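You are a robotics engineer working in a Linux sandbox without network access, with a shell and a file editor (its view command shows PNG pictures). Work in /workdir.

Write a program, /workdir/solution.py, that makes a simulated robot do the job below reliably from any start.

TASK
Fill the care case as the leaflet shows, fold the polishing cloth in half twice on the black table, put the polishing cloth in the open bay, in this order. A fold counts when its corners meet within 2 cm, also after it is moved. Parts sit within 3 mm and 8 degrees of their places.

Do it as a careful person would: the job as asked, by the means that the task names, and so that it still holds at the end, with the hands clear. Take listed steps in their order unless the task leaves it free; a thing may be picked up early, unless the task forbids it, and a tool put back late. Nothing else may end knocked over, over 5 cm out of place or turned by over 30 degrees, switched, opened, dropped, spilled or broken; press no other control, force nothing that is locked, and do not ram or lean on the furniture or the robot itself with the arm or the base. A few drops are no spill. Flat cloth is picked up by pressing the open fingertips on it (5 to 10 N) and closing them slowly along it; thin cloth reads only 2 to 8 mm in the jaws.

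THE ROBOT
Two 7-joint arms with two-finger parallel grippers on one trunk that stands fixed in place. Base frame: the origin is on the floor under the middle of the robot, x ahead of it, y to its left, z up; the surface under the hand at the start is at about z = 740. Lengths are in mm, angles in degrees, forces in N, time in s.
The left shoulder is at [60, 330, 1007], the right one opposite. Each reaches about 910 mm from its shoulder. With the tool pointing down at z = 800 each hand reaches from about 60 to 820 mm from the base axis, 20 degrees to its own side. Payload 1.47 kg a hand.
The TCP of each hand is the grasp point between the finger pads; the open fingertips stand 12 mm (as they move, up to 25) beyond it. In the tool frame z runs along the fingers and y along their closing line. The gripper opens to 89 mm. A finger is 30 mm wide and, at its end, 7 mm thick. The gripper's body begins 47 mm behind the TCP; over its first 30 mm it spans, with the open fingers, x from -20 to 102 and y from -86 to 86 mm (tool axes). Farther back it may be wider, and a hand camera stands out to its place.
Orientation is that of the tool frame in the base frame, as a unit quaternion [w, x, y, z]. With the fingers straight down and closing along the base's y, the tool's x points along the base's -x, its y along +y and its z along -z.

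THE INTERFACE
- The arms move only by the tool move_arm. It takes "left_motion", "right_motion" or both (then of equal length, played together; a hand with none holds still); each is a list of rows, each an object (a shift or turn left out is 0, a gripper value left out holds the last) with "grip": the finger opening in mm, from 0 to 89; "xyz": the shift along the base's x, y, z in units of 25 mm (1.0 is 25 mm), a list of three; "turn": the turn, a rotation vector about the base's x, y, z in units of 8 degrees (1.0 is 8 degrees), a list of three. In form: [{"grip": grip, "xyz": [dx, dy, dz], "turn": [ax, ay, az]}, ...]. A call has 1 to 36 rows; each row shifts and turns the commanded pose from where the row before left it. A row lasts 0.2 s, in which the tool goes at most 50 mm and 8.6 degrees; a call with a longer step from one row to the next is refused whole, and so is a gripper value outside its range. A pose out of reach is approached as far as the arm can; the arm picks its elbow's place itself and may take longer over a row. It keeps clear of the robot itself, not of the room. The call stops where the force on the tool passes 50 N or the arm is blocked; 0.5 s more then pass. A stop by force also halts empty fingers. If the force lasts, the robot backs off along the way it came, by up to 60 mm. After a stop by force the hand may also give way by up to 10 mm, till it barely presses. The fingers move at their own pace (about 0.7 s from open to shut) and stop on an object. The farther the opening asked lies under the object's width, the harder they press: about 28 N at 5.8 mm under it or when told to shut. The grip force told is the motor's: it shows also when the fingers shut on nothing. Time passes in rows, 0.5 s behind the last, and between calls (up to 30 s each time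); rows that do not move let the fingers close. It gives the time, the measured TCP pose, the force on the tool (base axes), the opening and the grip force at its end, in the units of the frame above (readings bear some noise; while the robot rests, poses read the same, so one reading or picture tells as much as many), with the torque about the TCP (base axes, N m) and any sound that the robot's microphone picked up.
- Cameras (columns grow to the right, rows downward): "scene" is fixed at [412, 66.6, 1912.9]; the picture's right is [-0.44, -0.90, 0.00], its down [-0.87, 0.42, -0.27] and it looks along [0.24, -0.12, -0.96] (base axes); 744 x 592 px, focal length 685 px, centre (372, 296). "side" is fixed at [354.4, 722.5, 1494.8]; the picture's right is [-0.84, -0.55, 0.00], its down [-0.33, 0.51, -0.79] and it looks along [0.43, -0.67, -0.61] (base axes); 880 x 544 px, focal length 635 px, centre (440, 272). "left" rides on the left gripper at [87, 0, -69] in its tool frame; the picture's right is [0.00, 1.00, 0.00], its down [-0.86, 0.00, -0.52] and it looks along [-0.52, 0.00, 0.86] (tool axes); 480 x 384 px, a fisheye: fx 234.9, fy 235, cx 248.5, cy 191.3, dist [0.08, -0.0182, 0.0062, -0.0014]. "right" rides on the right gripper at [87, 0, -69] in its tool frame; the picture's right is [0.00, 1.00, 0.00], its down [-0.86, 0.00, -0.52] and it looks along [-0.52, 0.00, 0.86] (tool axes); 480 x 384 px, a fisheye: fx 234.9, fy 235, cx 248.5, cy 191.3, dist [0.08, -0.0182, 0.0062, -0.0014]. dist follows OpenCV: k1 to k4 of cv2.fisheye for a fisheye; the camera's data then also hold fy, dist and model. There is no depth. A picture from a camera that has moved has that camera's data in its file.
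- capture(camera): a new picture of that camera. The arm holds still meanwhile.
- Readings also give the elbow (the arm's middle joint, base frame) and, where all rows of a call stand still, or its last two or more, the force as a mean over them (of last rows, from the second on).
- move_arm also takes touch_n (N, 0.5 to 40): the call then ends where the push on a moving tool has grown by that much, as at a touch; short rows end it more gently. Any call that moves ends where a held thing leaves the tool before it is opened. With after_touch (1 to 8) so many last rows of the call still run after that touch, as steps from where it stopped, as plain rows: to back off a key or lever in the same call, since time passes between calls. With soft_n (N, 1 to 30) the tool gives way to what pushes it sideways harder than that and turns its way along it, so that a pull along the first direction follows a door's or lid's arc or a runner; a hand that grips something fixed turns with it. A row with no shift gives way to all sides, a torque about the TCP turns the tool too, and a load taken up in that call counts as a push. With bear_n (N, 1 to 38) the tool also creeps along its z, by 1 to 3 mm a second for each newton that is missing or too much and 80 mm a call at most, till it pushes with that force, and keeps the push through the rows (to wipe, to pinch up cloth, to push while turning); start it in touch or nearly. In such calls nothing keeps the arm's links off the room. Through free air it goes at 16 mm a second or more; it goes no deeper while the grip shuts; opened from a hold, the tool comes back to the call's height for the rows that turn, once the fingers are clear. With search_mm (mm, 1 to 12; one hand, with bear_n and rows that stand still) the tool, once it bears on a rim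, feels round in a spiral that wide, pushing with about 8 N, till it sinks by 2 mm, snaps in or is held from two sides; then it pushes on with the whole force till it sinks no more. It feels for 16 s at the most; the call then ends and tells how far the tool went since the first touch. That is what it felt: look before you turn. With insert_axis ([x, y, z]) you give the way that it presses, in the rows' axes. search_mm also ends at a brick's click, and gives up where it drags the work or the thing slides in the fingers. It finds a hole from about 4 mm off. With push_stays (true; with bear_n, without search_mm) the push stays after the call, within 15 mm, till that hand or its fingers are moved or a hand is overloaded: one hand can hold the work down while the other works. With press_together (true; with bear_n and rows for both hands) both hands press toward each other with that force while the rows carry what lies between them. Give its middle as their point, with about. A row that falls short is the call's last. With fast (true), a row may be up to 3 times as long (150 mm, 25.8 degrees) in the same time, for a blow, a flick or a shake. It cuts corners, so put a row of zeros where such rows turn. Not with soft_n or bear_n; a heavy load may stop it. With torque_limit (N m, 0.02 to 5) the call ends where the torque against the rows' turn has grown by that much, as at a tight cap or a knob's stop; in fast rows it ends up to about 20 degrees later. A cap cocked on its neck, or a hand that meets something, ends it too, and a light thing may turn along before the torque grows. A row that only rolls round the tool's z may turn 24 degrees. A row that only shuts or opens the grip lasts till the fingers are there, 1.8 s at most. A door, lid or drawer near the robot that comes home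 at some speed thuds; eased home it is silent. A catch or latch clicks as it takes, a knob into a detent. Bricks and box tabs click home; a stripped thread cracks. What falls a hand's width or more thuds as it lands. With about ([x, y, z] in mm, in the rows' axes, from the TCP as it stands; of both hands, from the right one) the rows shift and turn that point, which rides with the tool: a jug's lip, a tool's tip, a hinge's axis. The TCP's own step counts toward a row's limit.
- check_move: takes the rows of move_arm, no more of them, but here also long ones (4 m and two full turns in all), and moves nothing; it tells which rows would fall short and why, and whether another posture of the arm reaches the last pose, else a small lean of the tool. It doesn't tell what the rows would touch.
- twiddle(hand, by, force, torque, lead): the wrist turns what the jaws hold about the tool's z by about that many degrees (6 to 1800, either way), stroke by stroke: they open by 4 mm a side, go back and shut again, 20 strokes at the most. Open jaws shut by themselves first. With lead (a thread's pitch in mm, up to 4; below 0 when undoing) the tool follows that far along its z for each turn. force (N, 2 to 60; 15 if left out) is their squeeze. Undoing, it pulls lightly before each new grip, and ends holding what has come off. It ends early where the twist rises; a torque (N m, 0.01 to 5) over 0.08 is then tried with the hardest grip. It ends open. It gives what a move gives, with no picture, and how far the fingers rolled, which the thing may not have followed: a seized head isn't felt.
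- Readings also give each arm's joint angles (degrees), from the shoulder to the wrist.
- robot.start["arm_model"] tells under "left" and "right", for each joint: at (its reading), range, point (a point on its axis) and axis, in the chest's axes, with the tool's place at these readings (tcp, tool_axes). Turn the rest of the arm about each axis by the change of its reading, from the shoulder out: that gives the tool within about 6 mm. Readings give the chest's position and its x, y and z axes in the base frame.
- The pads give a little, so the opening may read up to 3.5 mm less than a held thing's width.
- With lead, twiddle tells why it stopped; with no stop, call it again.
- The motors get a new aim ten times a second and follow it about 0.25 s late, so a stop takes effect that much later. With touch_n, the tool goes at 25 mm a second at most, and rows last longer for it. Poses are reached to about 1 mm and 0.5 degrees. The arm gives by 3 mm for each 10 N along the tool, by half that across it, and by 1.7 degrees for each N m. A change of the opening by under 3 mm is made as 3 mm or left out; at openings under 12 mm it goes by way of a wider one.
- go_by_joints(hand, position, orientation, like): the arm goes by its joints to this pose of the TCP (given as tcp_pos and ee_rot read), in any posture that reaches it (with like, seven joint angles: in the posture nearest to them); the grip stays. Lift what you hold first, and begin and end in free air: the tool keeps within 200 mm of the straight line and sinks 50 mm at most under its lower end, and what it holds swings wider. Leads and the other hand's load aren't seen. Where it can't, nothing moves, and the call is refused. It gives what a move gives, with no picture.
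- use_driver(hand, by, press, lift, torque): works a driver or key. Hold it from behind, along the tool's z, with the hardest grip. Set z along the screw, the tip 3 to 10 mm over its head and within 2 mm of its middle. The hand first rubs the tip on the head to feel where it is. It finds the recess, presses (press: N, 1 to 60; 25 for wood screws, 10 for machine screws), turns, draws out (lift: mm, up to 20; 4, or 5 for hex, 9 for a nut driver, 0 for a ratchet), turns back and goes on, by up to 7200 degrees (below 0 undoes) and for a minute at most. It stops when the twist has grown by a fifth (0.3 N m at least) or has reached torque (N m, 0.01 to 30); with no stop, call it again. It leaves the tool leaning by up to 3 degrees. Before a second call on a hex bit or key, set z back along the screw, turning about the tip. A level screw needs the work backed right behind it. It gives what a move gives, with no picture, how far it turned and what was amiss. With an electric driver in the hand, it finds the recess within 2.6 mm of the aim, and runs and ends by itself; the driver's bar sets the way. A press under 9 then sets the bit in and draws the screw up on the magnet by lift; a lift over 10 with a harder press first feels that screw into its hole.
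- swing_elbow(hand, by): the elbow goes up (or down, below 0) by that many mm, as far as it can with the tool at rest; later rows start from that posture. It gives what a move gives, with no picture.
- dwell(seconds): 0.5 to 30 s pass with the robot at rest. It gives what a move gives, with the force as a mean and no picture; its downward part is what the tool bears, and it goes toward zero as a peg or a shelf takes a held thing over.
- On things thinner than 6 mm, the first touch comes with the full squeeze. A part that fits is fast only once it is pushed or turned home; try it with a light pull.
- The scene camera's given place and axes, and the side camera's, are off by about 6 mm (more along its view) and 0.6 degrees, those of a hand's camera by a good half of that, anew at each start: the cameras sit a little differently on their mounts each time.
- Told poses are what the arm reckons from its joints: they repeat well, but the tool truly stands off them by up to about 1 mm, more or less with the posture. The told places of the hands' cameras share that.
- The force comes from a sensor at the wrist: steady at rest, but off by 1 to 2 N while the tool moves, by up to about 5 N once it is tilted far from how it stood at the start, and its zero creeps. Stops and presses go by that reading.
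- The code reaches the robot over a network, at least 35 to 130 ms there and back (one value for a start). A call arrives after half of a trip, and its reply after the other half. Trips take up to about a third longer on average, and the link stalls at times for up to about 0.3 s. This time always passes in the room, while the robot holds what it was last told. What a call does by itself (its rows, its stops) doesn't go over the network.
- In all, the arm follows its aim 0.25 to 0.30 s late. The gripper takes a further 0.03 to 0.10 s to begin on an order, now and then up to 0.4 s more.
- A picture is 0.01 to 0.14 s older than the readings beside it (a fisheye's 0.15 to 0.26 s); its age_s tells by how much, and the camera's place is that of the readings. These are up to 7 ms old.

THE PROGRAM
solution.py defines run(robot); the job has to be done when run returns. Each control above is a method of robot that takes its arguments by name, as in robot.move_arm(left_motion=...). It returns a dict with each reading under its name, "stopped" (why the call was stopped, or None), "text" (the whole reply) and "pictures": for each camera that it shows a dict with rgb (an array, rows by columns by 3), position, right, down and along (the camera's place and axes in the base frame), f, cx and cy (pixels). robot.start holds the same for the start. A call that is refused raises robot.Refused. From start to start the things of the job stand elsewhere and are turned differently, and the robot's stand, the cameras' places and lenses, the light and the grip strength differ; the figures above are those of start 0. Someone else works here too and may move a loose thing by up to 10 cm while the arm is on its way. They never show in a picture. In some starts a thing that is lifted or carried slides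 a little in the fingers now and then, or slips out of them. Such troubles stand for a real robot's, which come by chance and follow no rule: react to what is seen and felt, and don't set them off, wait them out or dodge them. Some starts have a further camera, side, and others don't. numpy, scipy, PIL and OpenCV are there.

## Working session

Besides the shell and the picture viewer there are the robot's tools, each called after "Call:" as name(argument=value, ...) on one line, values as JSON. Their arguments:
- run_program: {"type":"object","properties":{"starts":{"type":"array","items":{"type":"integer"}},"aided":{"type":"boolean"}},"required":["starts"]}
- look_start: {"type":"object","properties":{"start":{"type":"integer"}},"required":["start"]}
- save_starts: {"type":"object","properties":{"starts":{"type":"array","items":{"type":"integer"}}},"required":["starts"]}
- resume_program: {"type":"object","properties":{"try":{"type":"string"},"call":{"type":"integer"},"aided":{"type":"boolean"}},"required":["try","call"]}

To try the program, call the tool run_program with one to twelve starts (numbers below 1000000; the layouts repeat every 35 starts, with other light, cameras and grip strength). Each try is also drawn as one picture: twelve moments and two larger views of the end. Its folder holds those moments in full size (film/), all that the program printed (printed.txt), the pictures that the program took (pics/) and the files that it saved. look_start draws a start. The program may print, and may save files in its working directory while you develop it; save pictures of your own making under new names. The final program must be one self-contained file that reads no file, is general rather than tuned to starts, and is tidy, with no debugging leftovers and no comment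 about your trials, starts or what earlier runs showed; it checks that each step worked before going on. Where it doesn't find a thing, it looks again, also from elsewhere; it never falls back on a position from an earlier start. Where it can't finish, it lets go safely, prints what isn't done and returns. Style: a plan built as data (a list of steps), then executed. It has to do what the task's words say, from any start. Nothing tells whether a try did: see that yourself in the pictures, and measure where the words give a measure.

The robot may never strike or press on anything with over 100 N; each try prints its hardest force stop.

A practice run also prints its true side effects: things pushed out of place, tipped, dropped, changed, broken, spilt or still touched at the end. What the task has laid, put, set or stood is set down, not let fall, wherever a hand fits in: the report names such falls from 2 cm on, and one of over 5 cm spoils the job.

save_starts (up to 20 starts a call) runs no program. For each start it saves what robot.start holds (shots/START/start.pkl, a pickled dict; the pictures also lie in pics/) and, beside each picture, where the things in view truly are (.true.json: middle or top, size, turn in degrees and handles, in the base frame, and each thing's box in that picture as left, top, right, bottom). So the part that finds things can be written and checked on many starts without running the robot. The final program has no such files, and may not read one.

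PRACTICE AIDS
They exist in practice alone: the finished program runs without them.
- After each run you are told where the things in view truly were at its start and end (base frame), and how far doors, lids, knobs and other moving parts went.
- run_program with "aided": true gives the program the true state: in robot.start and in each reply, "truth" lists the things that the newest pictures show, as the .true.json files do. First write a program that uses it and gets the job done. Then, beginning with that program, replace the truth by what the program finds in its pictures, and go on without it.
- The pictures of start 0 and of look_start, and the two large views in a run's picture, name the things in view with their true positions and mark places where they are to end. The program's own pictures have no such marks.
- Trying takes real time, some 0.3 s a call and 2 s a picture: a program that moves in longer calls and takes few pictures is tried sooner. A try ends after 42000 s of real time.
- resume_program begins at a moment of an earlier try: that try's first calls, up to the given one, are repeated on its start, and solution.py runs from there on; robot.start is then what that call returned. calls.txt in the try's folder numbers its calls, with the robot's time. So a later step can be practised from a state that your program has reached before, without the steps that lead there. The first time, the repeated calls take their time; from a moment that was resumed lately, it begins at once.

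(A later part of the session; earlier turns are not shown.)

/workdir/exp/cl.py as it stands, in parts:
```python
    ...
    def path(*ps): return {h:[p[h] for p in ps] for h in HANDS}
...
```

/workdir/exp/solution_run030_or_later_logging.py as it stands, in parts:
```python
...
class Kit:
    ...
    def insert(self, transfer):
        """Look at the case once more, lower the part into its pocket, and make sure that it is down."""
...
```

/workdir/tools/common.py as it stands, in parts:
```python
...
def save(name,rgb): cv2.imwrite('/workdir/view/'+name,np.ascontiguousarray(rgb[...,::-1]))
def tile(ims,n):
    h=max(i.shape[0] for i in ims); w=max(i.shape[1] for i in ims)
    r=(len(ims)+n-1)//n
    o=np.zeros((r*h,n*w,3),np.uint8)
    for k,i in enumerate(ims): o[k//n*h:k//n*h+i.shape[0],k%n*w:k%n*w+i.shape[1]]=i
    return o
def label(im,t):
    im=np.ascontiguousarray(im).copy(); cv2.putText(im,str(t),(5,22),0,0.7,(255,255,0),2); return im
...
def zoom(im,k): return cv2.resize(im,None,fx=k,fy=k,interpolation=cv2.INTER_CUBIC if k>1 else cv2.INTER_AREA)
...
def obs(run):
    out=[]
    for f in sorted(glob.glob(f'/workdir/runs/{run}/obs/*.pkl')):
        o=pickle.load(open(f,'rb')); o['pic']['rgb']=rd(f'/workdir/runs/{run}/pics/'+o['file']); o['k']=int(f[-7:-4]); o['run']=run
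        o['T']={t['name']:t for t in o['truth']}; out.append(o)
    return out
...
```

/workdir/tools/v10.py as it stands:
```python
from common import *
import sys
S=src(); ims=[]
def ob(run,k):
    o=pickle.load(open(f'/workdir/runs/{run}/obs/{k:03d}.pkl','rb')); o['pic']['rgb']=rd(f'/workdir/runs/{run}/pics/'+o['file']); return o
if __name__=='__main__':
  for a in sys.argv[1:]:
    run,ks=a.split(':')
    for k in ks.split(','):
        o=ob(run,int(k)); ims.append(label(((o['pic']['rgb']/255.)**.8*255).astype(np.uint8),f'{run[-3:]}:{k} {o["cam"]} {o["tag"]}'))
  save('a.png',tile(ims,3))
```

```bash
cd /workdir && sed -n 1,200p src/c_sight2.py | sed -n '/^class Sight/,$p' | head -150; grep -n "^def \|^class " src/c_sight2.py; python3 - <<'E'
import sys; sys.path.insert(0,'tools')
from common import *
O={o['k']:o for o in obs('033_start99')}
save('a.png',tile([label(zoom(O[k]['pic']['rgb'],1.6),k) for k in (40,41,42,43)],2))
E
```

```text
class Sight:
    """A picture in tones."""

    def __init__(self, view):
        self.view = view
        self.colours = cv2.GaussianBlur(tinted(view), (0, 0), 0.6) + 0.05
        red, green, blue = cv2.split(np.log(self.colours))
        self.tones = cv2.merge([green, red - green, green - blue])


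def commonness(tones, sample):
    """How common each of these tones is among those of a sample."""
    steps = np.array([0.14, 0.045, 0.07], np.float32)
    cells, some = (np.clip(t / steps + [20.0, 24.0, 14.0], 0.0, 39.0) for t in (tones, sample))
    counts = np.bincount(np.round(some).astype(int) @ [1600, 40, 1], minlength=40 ** 3).reshape(40, 40, 40)
    counts = ndimage.gaussian_filter(counts.astype(np.float32), 0.8, truncate=3.0)
    return ndimage.map_coordinates(counts, np.moveaxis(cells, -1, 0), order=1) / max(len(sample), 1) / steps.prod() + 0.1


def against_table(tones, sample):
    """Tones and a sample of their surroundings, both measured from the table's tone in that sample."""
    table = sample[(np.abs(sample - [0.0, 0.0, 0.02]) < [0.8, 0.12, 0.16]).all(-1)]
    base = np.median(table, 0) if len(table) > 0.1 * len(sample) + 10 else np.zeros(3, np.float32)
    return tones - base, sample - base


def evidence(part, upright, tones, sample):
    """For each band of a part and each tone: how much that tone speaks for the band and against the surroundings.

    A lying part has a face in deep shade, where green still stands out; black tells little then, as shadow looks the same.
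    """
    tones, sample = against_table(tones, sample)
    usual, layers = commonness(tones, sample), []
    for z0, z1, r0, r1, paint in part.bands:
        facings = [float(r0 > r1 or z1 - z0 < 1.0)] if upright else [None, -0.7] if paint is GREEN else [None]
        ratio = np.max([paint.density(tones, facing) for facing in facings], 0) / usual
        least, most = (0.2, 20.0) if paint is not BLACK else (0.7, 20.0 if upright else 1.5)
        layers.append(np.log(least + np.minimum(ratio, most)))
    return np.array(layers, np.float32)


class Window:
    """The piece of a picture about a part, enlarged to so many mm to the pixel."""

    def __init__(self, sight, part, placement, play, cell):
        self.part, self.view, self.cell = part, sight.view, cell
        self.zoom = norm(placement.pos - self.view.pos) / self.view.focal[0] / cell
        radius = np.hypot(part.half[0], part.height / 2)
        self.side = side = int(2.0 * (radius + play + 6.0) / cell)
        middle = self.view.project(placement.pos)
        self.corner = middle - side / 2 / self.zoom
        pixels = (self.corner + np.stack(np.indices((side, side))[::-1], -1) / self.zoom).astype(np.float32)
        ring = middle + heading(np.arange(0.0, 360.0, 3.0)).T * np.linspace(
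            radius + 4.0, radius + 34.0, 12)[:, None, None] / cell / self.zoom
        tones, around, colours = (cv2.remap(image, where.astype(np.float32), None, cv2.INTER_LINEAR).reshape(-1, 3)
                                  for image, where in ((sight.tones, pixels), (sight.tones, ring), (sight.colours, pixels)))
        self.shown = self.view.open_at(pixels).ravel()
        self.shades = np.sqrt(colours)
        self.evidence = evidence(part, placement.tilt < 20.0, tones, around[self.view.open_at(ring).ravel()]) * self.shown

    def draw(self, placement):
        """For each pixel the number of the band that covers it, from 1 on."""
        part = self.part
        pixels = (self.view.project(placement.to_room(part.hulls)) - self.corner) * self.zoom
        eye = (self.view.pos - placement.pos) @ placement.up + part.height / 2
        drawn = np.zeros((self.side, self.side), np.uint8)
        for i in np.argsort([-max(band[0] - eye, eye - band[1]) for band in part.bands]):
            cv2.fillConvexPoly(drawn, cv2.convexHull((pixels[i] * 16).astype(np.int32)), int(i) + 1, shift=4)
        return drawn

    def weigh(self, placement):
        """For each pixel that the part covers, its band and its evidence."""
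        drawn = self.draw(placement).ravel()
        covered = np.flatnonzero(drawn)
        return drawn[covered] - 1, self.evidence[drawn[covered] - 1, covered]

    def score(self, placement):
        """The evidence for the part at this placement, over all of its area."""
        return float(self.weigh(placement)[1].sum()) * self.cell ** 2

    def slide(self, placement):
6:class Paint:
34:class Placement:
55:class Part:
120:class Sight:
130:def commonness(tones, sample):
139:def against_table(tones, sample):
146:def evidence(part, upright, tones, sample):
161:class Window:
230:class Find:
236:def climb(score, placement, freedoms, steps):
253:def level_freedoms(part, placement):
257:def settle(sight, part, guess):
264:def sharpen(sight, part, placement):
270:def likely_spots(sight, room, part, tilt, grid):
285:def find_near(sight, room, part, tilt, xy, play=14.0):
293:def end_for_end(sight, part, placement):
299:def shows_felt(sight, part, placement):
308:def credit(sights, part, find):
315:def spot_parts(sight, room, tilts, known, grid):
330:def cross_bearings(sights, part, placements):
339:def fit_level(sights, part, guess):
347:def triangulate(sights, part, guesses):
```

View /workdir/view/a.png

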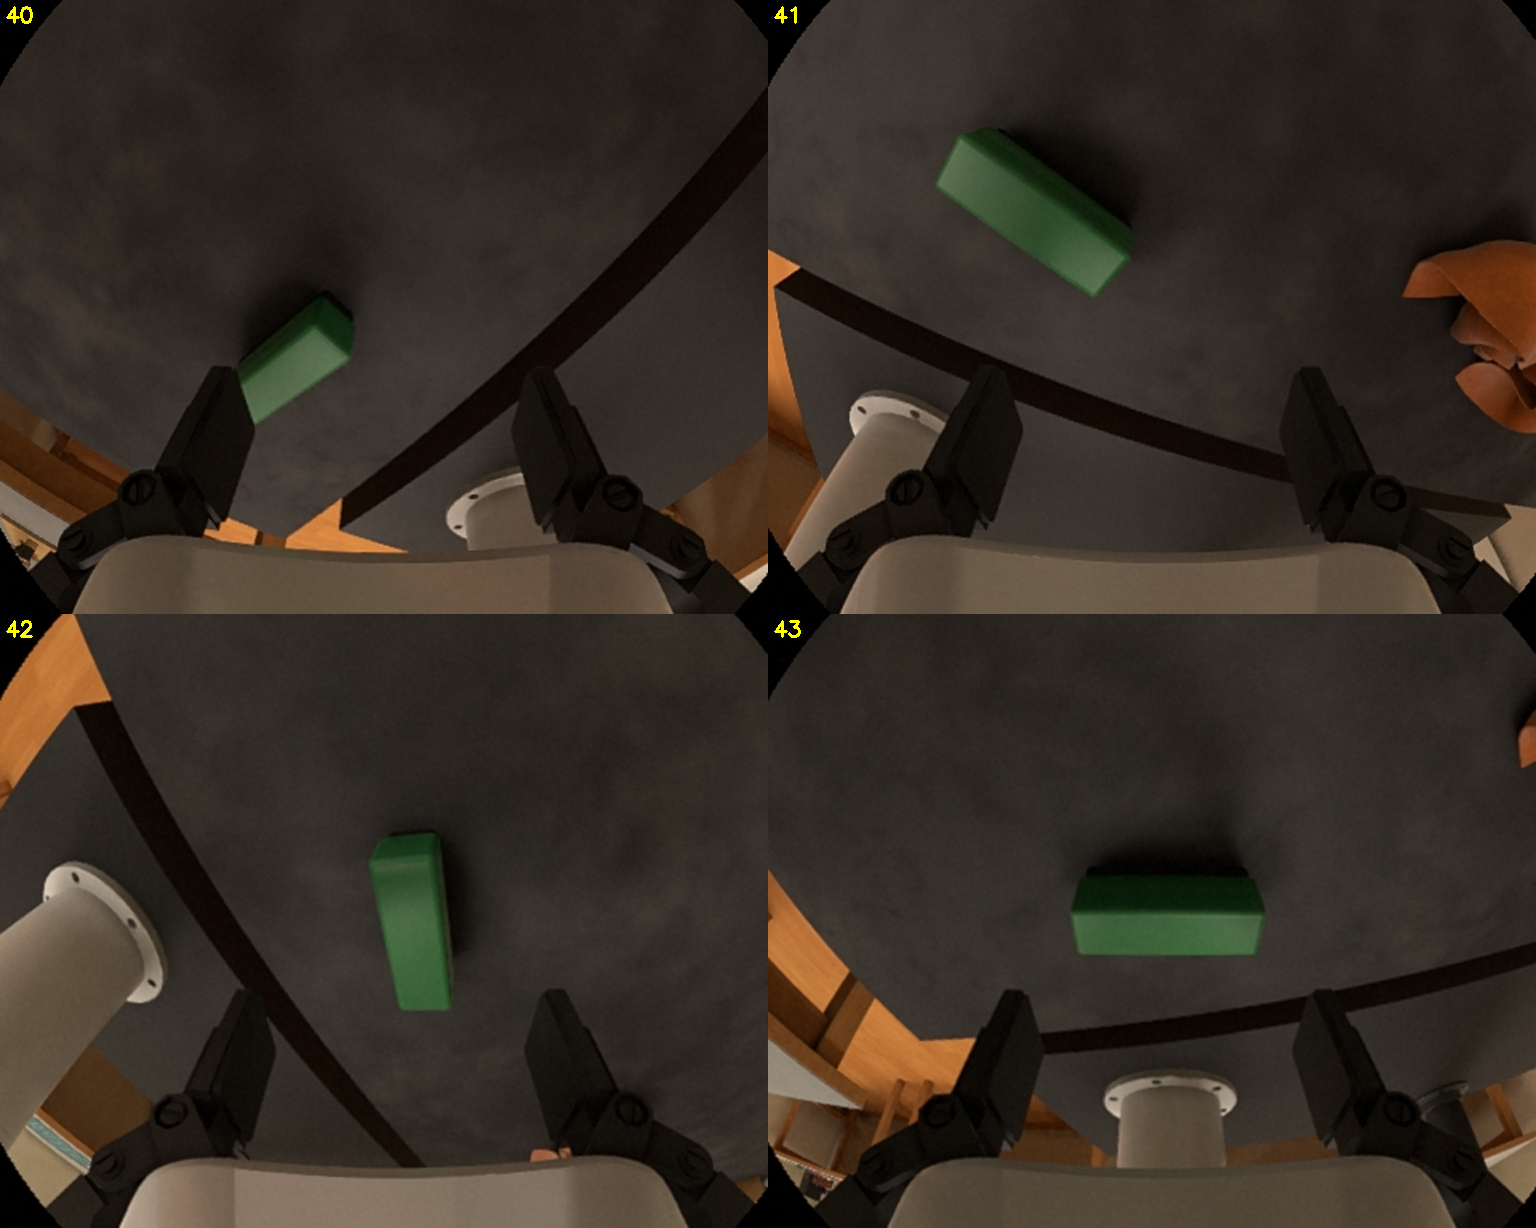

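```bash
cd /workdir && sed -n 1,118p src/c_sight2.py; sed -n 200,370p src/c_sight2.py; ls -t tools | head -30
```

```text
# ---------------------------------------------------------------- seeing the parts

@dataclass(frozen=True)
class Paint:
    """Tones are logarithms against the table's: of brightness, of red over green and of green over blue."""
    sideways: tuple
    upward: tuple
    spread: tuple

    def density(self, tones, facing_up):
        """How likely these tones are on a face that looks up (1), sideways (0), into the shade (less) or any way (None)."""
        low, high = np.array(self.sideways), np.array(self.upward)
        middle = low + (high - low) * (0.5 if facing_up is None else facing_up)
        spread = np.hypot(self.spread, (high - low) * (0.4 if facing_up is None else 0.0)).astype(np.float32)
        off = (tones - middle.astype(np.float32)) / spread
        return (1.0 + (off * off).sum(-1) / 6.0) ** -4.5 / (14.0 * spread.prod())


WHITE = Paint((0.55, 0.04, 0.11), (1.33, -0.01, 0.03), (0.28, 0.04, 0.06))
STEEL = Paint((0.25, 0.01, 0.05), (0.95, 0.0, 0.03), (0.4, 0.035, 0.06))
BLACK = Paint((-1.05, 0.08, 0.16), (0.0, 0.0, 0.0), (0.3, 0.08, 0.1))
BLUE = Paint((-0.35, -0.4, -0.5), (0.12, -0.41, -0.54), (0.3, 0.12, 0.12))
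BROWN = Paint((-0.95, 0.5, 0.4), (-0.58, 0.49, 0.44), (0.33, 0.14, 0.15))
BRASS = Paint((-0.73, 0.33, 0.85), (0.89, 0.18, 0.71), (0.3, 0.1, 0.27))
LIME = Paint((0.7, -0.09, 1.1), (1.3, -0.11, 0.95), (0.2, 0.04, 0.3))
AMBER = Paint((0.2, 0.2, 1.15), (0.9, 0.17, 1.3), (0.3, 0.06, 0.4))
GREEN = Paint((0.0, -0.72, 0.56), (0.85, -0.52, 0.34), (0.3, 0.17, 0.13))
LEAST_LIKENESS, SURE_LIKENESS = 0.4, 0.55


@dataclass(frozen=True)
class Placement:
    """Where a part's middle is and how it is turned; its own z points to its top."""
    pos: np.ndarray
    rot: Rotation

    @property
    def up(self):
        return self.rot.apply([0.0, 0.0, 1.0])

    @property
    def tilt(self):
        return float(np.degrees(np.arccos(np.clip(self.up[2], -1.0, 1.0))))

    def to_room(self, local):
        return self.pos + local @ self.rot.as_matrix().T

    def nudged(self, by):
        return Placement(self.pos + by[:3], Rotation.from_rotvec(by[3:], degrees=True) * self.rot)


@dataclass(frozen=True)
class Part:
    """A part as a stack of painted bands (from and to a height, from and to a half width), with its pocket."""
    name: str
    pocket: tuple
    bands: tuple
    grip_height: float
    long: float = 0.0
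    most_pitch: float = 30.0

    @property
    def height(self):
        return max(band[1] for band in self.bands)

    @property
    def paints(self):
        return {band[4] for band in self.bands} - {BLACK}

    @cached_property
    def half(self):
        radius = max(band[2] for band in self.bands)
        return np.array([self.long or radius, radius])

    def ring(self, height, radius, count=24):
        ways = heading(np.arange(count) * 360.0 / count).T
        if self.long:
            ways = ways / np.abs(ways).max(1, keepdims=True)
        return at(ways * (self.half + radius - self.half[1]), height - self.height / 2)

    @cached_property
    def hulls(self):
        return np.array([np.concatenate([self.ring(z0, r0), self.ring(z1, r1)]) for z0, z1, r0, r1, _ in self.bands])

    @cached_property
    def skin(self):
        return np.concatenate([self.ring(z0 + share * (z1 - z0), r0 + share * (r1 - r0), 32) for z0, z1, r0, r1, _ in self.bands
                               for share in np.linspace(0.0, 1.0, 2 + int((z1 - z0) / 10.0))])

    def resting(self, xy, level, yaw=0.0, tilt=0.0):
        """The part on a level support: upright, on its side or upside down."""
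        rot = Rotation.from_euler("xz", [tilt, yaw], degrees=True)
        return Placement(at(xy, level - rot.apply(self.skin)[:, 2].min()), rot)

    def seated(self, case):
        return self.resting(case.to_room(self.pocket), FLOOR_Z, case.yaw)


# In the order of the leaflet, each with its pocket's place in the case.
PARTS = [
    Part("wash bottle", (-70.0, 130.0), ((0, 22, 17, 17, BLUE), (22, 65, 17, 17, WHITE), (65, 68, 17, 17, BLUE),
                                         (68, 78, 17, 11, BLUE), (78, 97.9, 11, 11, WHITE),
                                         (97.9, 98, 11, 11, WHITE)), 44.0),
    Part("drops vial", (-79.8, 66.2), ((0, 14, 11, 11, BROWN), (14, 38, 11, 11, WHITE), (38, 42, 11, 11, BROWN),
                                       (42, 48, 11, 8, BROWN), (48, 59.9, 9, 9, BLACK),
                                       (59.9, 60, 9, 9, BLACK)), 26.0),
    Part("bubble level", (0.0, 130.0), ((0, 31.8, 21, 21, BRASS), (31.8, 31.9, 20.5, 20.5, BRASS),
                                        (31.9, 32, 17, 17, LIME)), 19.0),
    Part("singles adapter", (70.0, 130.0), ((0, 22, 19, 19, STEEL), (22, 27, 19, 11, STEEL), (27, 37.8, 11, 11, STEEL),
                                            (37.8, 37.9, 10.5, 10.5, STEEL), (37.9, 38, 3.5, 3.5, BLACK)), 28.0,
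         most_pitch=16.0),
    Part("putty pot", (78.0, 66.2), ((0, 6, 14, 14, WHITE), (6, 24, 14, 14, AMBER), (24, 39.9, 14, 14, WHITE),
                                     (39.9, 40, 14, 14, WHITE)), 27.0),
    Part("groove brush", (0.0, 66.2), ((0, 10, 12, 12, BLACK), (10, 37.9, 13, 13, GREEN),
                                       (37.9, 38, 12, 12, GREEN)), 26.0, long=40.0)]

    def slide(self, placement):
        """The best score that a level shift within the window gives, and the shifted placement."""
        drawn = self.draw(placement)
        left, top, width, height = cv2.boundingRect(drawn)
        shape = drawn[top:top + height, left:left + width]
        scores = sum(cv2.matchTemplate(layer.reshape(drawn.shape), (shape == i + 1).astype(np.float32), cv2.TM_CCORR)
                     for i, layer in enumerate(self.evidence))
        _, best, _, corner = cv2.minMaxLoc(scores)
        pixel = self.view.project(placement.pos) + np.subtract(corner, [left, top]) / self.zoom
        return best * self.cell ** 2, replace(placement, pos=self.view.on_level(pixel, placement.pos[2]))

    def likeness(self, placement):
        """From 0 to 1: how much of each paint that can stand out does so."""
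        bands, values = self.weigh(placement)
        patches = [values[np.array([band[4] is paint for band in self.part.bands])[bands]] for paint in self.part.paints]
        weights = np.array([len(patch) for patch in patches]) ** 0.5
        shares = [np.clip(patch / 2.0, 0.0, 1.0).sum() / max(len(patch), 1) for patch in patches]
        return float(np.exp(np.log(np.maximum(shares, 0.02)) @ weights / weights.sum())) if weights.any() else 0.0

    def contrast(self, placement):
        """How much of the picture's variation the part's bands and a halo around them account for."""
        drawn = self.draw(placement)
        covered = np.flatnonzero(cv2.dilate(drawn, disc(4.0 / self.cell)))
        bands, shades = drawn.ravel()[covered], self.shades[covered]
        sizes = np.maximum(np.bincount(bands), 1)
        within = (shades ** 2).sum() - sum((np.bincount(bands, shade) ** 2 / sizes).sum() for shade in shades.T)
        return -within / max(len(covered), 1)


@dataclass(frozen=True)
class Find:
    score: float
    likeness: float
    placement: Placement


def climb(score, placement, freedoms, steps):
    """Shift and turn a placement along these freedoms, in ever smaller steps, while its score rises."""
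    best = score(placement)
    for step in steps:
        for _ in range(6):
            before = best
            for nudge in np.diag([1.0, 1.0, 1.0, 1.5, 1.5, 1.5])[list(freedoms)] * step:
                for tried in (placement.nudged(nudge), placement.nudged(-nudge)):
                    value = score(tried)
                    if value > best:
                        best, placement = value, tried
                        break
            if best == before:
                break
    return best, placement


def level_freedoms(part, placement):
    return (0, 1, 5) if part.long or 20.0 < placement.tilt < 160.0 else (0, 1)


def settle(sight, part, guess):
    """Fit a part near a guess, at the height and tilt of that guess."""
    window = Window(sight, part, guess, 4.0, 1.3)
    score, placement = climb(window.score, guess, level_freedoms(part, guess), (3.0, 1.2))
    return Find(score, window.likeness(placement), placement)


def sharpen(sight, part, placement):
    """Fit the edges of a part that has been found to within a millimetre or two."""
    window = Window(sight, part, placement, 3.0, 0.4)
    return climb(window.contrast, placement, level_freedoms(part, placement), (0.8, 0.4, 0.2))[1]


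def likely_spots(sight, room, part, tilt, grid):
    """The places of a grid at which a picture shows the part's paints, the likeliest first."""
    middles = at(grid.xy, part.resting([0.0, 0.0], TABLE_Z, 0.0, tilt).pos[2])
    tones, shown = sight.view.sample(middles, sight.tones), sight.view.shows(middles)
    hints = np.maximum(evidence(part, tilt == 0.0, tones, tones[shown]), 0.0) * shown
    spread = (part.half.sum() + part.height / 4) / 4.0 / grid.cell
    layers = [hints[[band[4] is paint for band in part.bands]].max(0) for paint in part.paints]
    hints = sum(np.sqrt(np.maximum(cv2.GaussianBlur(layer, (0, 0), spread) - cv2.GaussianBlur(layer, (0, 0), 2.5 * spread), 0.0))
                for layer in layers)
    hints *= 0.2 + cv2.GaussianBlur((np.abs(tones) < [0.8, 0.12, 0.16]).all(-1).astype(np.float32), (0, 0), 30.0 / grid.cell)
    peaks = (hints == ndimage.maximum_filter(hints, 7)) & (hints > 0.05) & shown & (room.inside(grid.xy) > 0.0)
    spots = middles[peaks][np.argsort(-hints[peaks])]
    return spots[room.off_leaflet(np.linspace(spots, sight.view.pos, 60)).min(0, initial=99.0) > 0.0][:10, :2]


def find_near(sight, room, part, tilt, xy, play=14.0):
    """The best fit of a part that rests about this place at this tilt."""
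    yaws = range(0, 360, 20) if tilt == 90.0 else range(0, 180, 15) if part.long else [0.0]
    guesses = [part.resting(xy, room.support(xy, part), yaw, tilt) for yaw in yaws]
    window = Window(sight, part, guesses[0], play + part.long / 2, 1.8)
    return settle(sight, part, max(map(window.slide, guesses), key=lambda slid: slid[0])[1])


def end_for_end(sight, part, placement):
    """The best fit of a lying part with its top the other way."""
    turned = placement.nudged(np.array([0.0, 0.0, 0.0, 0.0, 0.0, 180.0]))
    return Window(sight, part, turned, 20.0, 1.8).slide(turned)[1]


def shows_felt(sight, part, placement):
    """Whether the dark strip along the upper face of a lying brush ends in a sharp edge, as no shadow does."""
    placement = settle(sight, part, placement).placement
    upper = (part.half[1] - 1.0) * np.sign(placement.rot.apply([0.0, 1.0, 0.0])[2])
    places = np.array([[[x, upper, z] for x in np.linspace(-28.0, 28.0, 15)] for z in np.arange(-5.0, 7.0) - part.height / 2])
    brightness = np.median(sight.view.sample(placement.to_room(places), sight.tones)[..., 0], 1)
    return np.abs(brightness[3:] - brightness[:-3]).max() > 0.18


def credit(sights, part, find):
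    """A fit's score, with a bonus for standing upright and a cut for a lying brush whose felt does not show."""
    if part.long and abs(find.placement.tilt - 90.0) < 1.0:
        return find.score * (1.0 if all(shows_felt(sight, part, find.placement) for sight in sights) else 0.7)
    return find.score * (1.05 if find.placement.tilt < 1.0 else 1.0)


def spot_parts(sight, room, tilts, known, grid):
    """Each part that a picture shows on a grid, at one of its tilts; of two that claim one spot, the likelier gets it."""
    claims = [(Find(np.inf, 1.0, placement), part) for part, placement in known.items()]
    claims += [(find_near(sight, room, part, tilt, xy), part) for part, own in tilts.items() for tilt in own
               for xy in likely_spots(sight, room, part, tilt, grid)]
    found, taken = {}, []
    for find, part in sorted(claims, key=lambda claim: -claim[0].score * claim[0].likeness):
        shape = cv2.convexHull(sight.view.project(find.placement.to_room(part.skin)).astype(np.float32))
        free = all(cv2.intersectConvexConvex(shape, other)[0] < 0.4 * min(area(shape), area(other)) for other in taken)
        if find.likeness > LEAST_LIKENESS and part not in found and free:
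            found[part] = find
            taken.append(shape)
    return {part: find for part, find in found.items() if part not in known}


def cross_bearings(sights, part, placements):
    """Where a part stands that has been fitted in several pictures; each tells its bearing better than its distance."""
    fits = [sharpen(sight, part, placement) for sight, placement in zip(sights, placements)]
    sideways = [across(unit((fit.pos - sight.view.pos)[:2])) for sight, fit in zip(sights, fits)]
    weights = [np.outer(way, way) + 0.04 * np.eye(2) for way in sideways]
    xy = np.linalg.solve(sum(weights), sum(weight @ fit.pos[:2] for weight, fit in zip(weights, fits)))
    return replace(fits[-1], pos=at(xy, fits[-1].pos[2]))


def fit_level(sights, part, guess):
    """Fit a part in several pictures, at the height and tilt of a guess."""
    windows = [Window(sight, part, guess, 8.0, 1.0) for sight in sights]
    score, placement = climb(lambda tried: np.mean([window.score(tried) for window in windows]), guess,
                             level_freedoms(part, guess), (3.0, 1.2, 0.5))
    return Find(score, np.mean([window.likeness(placement) for window in windows]), placement)


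def triangulate(sights, part, guesses):
    """Fit a part whose height and tilt are not known in several pictures; the shading of its faces tells how it is turned."""
    ray = np.append(unit(sights[0].view.pos - guesses[0].pos), np.zeros(3))
    middle = Placement(guesses[0].pos, Rotation.from_euler("x", 90.0, degrees=True))
    windows = [Window(sight, part, middle.nudged(20.0 * ray), 45.0, 1.2) for sight in sights]

    def score(tried):
        return np.mean([window.score(tried) for window in windows])

    def merit(tried):
        return score(tried) / (1e-3 - np.mean([window.contrast(tried) for window in windows])) ** 0.3

    starts = [climb(score, max((guess.nudged(rise * ray) for rise in range(-24, 72, 4)), key=score), range(3), (3.0, 1.5))[1]
              for guess in guesses]
    centre = max(starts, key=score).pos
    turned = [Placement(centre, Rotation.from_euler("xz", [tilt, yaw], degrees=True))
              for tilt in (20, 45, 70, 95, 130, 160) for yaw in range(0, 360, 30)]
    starts += sorted(turned, key=merit, reverse=True)[:7]
    best = max((climb(merit, start, range(6), (4.0, 2.0, 1.0)) for start in starts), key=lambda fit: fit[0])[1]
    if not part.long:
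        best = Placement(best.pos, Rotation.from_euler("xz", [best.tilt, bearing(best.up) + 90.0], degrees=True))
    level = max(guesses, key=merit)
    best = best if merit(best) > 1.08 * merit(level) else level
    return Find(score(best), np.mean([window.likeness(best) for window in windows]), best)
t_room2.py
mock.py
dry.py
ed.py
t_fall2.py
t_bay.py
t_drag.py
v13.py
ears.pkl
t_ears2.py
v12.py
t_ear.py
v11.py
t_ex4.py
t_ex3.py
t_ex2.py
t_ex.py
t_flip4.py
t_flip3.py
t_flip2.py
t_tone.py
t_flip.py
t_219.py
v10.py
t_q2.py
t_lane.py
v9.py
t_adv.py
t_sh.py
t_fall.py
```

```bash
cd /workdir && cat tools/t_ex4.py; cat tools/t_flip4.py | head -50; cat tools/ed.py
```

```text
from v10 import *
np.set_printoptions(precision=2,suppress=True,linewidth=200)
R=pickle.load(open('/tmp/ex0.pkl','rb'))+pickle.load(open('/tmp/ex1.pkl','rb'))
P=S.PARTS[5]
def felt(sight,p):
    p=S.settle(sight,P,p).placement
    side=12.*np.sign(p.rot.apply([0,1,0])[2])
    zs=np.arange(-30.,2.,1.)
    pts=p.to_room(np.array([[[x,side,z] for x in np.linspace(-28,28,15)] for z in zs]))
    t=np.median(sight.view.sample(pts,sight.tones),1)
    edge=np.max(np.flatnonzero(t[:,1]-t[0,1]>-0.2)) if (t[:,1]-t[0,1]>-0.2).any() else 0
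    return t,edge
res=[]
for run,k,h,t,rows in R:
    os_=[ob(run,j) for j in (k-1,k)]
    si=[S.Sight(S.View(o['pic']).remounted(o['mount'])) for o in os_]
    L=sorted([r for r in rows if r[0]==90],key=lambda r:-r[3]); up=max(r[3] for r in rows if r[0]==0)
    other=next((r for r in L if abs(S.wrap(r[1]-L[0][1]))>90),None)
    out=[]
    for r in (L[0],other):
        if r is None: continue
        p=P.resting(r[2][:2],740.,r[1]+90,90.); v=[]
        for s in si:
            tt,e=felt(s,p)
            b=tt[:,0]; step=np.abs(b[3:]-b[:-3]); neutral=np.abs(tt[:,1]-tt[0,1])<.15
            strip=tt[13:19]; v.append((round(float(np.median(strip[:,0])),2),round(float(np.median(strip[:,1])),2),round(float(step[6:15].max()),2)))
        out.append((round(r[3]/up,2),v))
    res.append((t,-out[0][0],run[-3:],k,h[0],out))
for r in sorted(res):
    if r[0]==90 or r[1]<-.9: print(r[0],*r[2:5],str(r[5]).replace('np.float64',''))
from v10 import *
import re,sys
np.set_printoptions(precision=1,suppress=True)
for run in sorted(glob.glob('/workdir/runs/0[12][0-9]_*')):
    run=os.path.basename(run)
    if run<'018' or not os.path.exists(f'/workdir/runs/{run}/log.txt'): continue
    ks=[];n=0
    for l in open(f'/workdir/runs/{run}/log.txt'):
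        m=re.match(r'  pic (\d+) (\w+) measure',l)
        if m: ks.append(int(m[1]))
        m=re.match(r'MEASURE (groove brush|drops vial) (\w+) True \[(.*?), (.*?), (.*?)\] tilt 90',l)
        if m and n<5:
            n+=1; P=[p for p in S.PARTS if p.name==m[1]][0]
            os_=[ob(run,k) for k in ks[-2:]]
            r=os_[0].get('room') or dict(near=195,case=(np.array([600,-900.]),0.)); room=S.Room(r['near'],-715,775,None,S.Frame(*r['case']))
            si=[S.Sight(S.View(o['pic']).remounted(o['mount'])) for o in os_]
            xy=np.array([float(m[3]),float(m[4])]); out=[]
            for cap in (0,):
                f=max((S.fit_level(si,P,S.find_near(s,room,P,90.,xy,30.).placement) for s in si),key=lambda f:f.score)
                p=f.placement; q=S.Placement(p.pos+(10 if P.long else -10)*p.up,S.Rotation.from_euler('z',180,degrees=True)*p.rot)
                g=S.fit_level(si,P,q)
                out.append(f"{p.pos[:2]} b{S.bearing(p.up):.0f} {g.score/f.score:.2f} lk{f.likeness:.2f}")
            T=[t for t in os_[0]['truth'] if P.name in t['name']]
            print(run[-8:],ks[-1],P.name[-5:],m[2][0],' | '.join(out),T and T[0]['centre'][:2])
def edit(p,*pairs):
    s=open(p).read()
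    for a,b in pairs:
        assert s.count(a)==1,(p,a,s.count(a))
        s=s.replace(a,b)
    open(p,'w').write(s)
```

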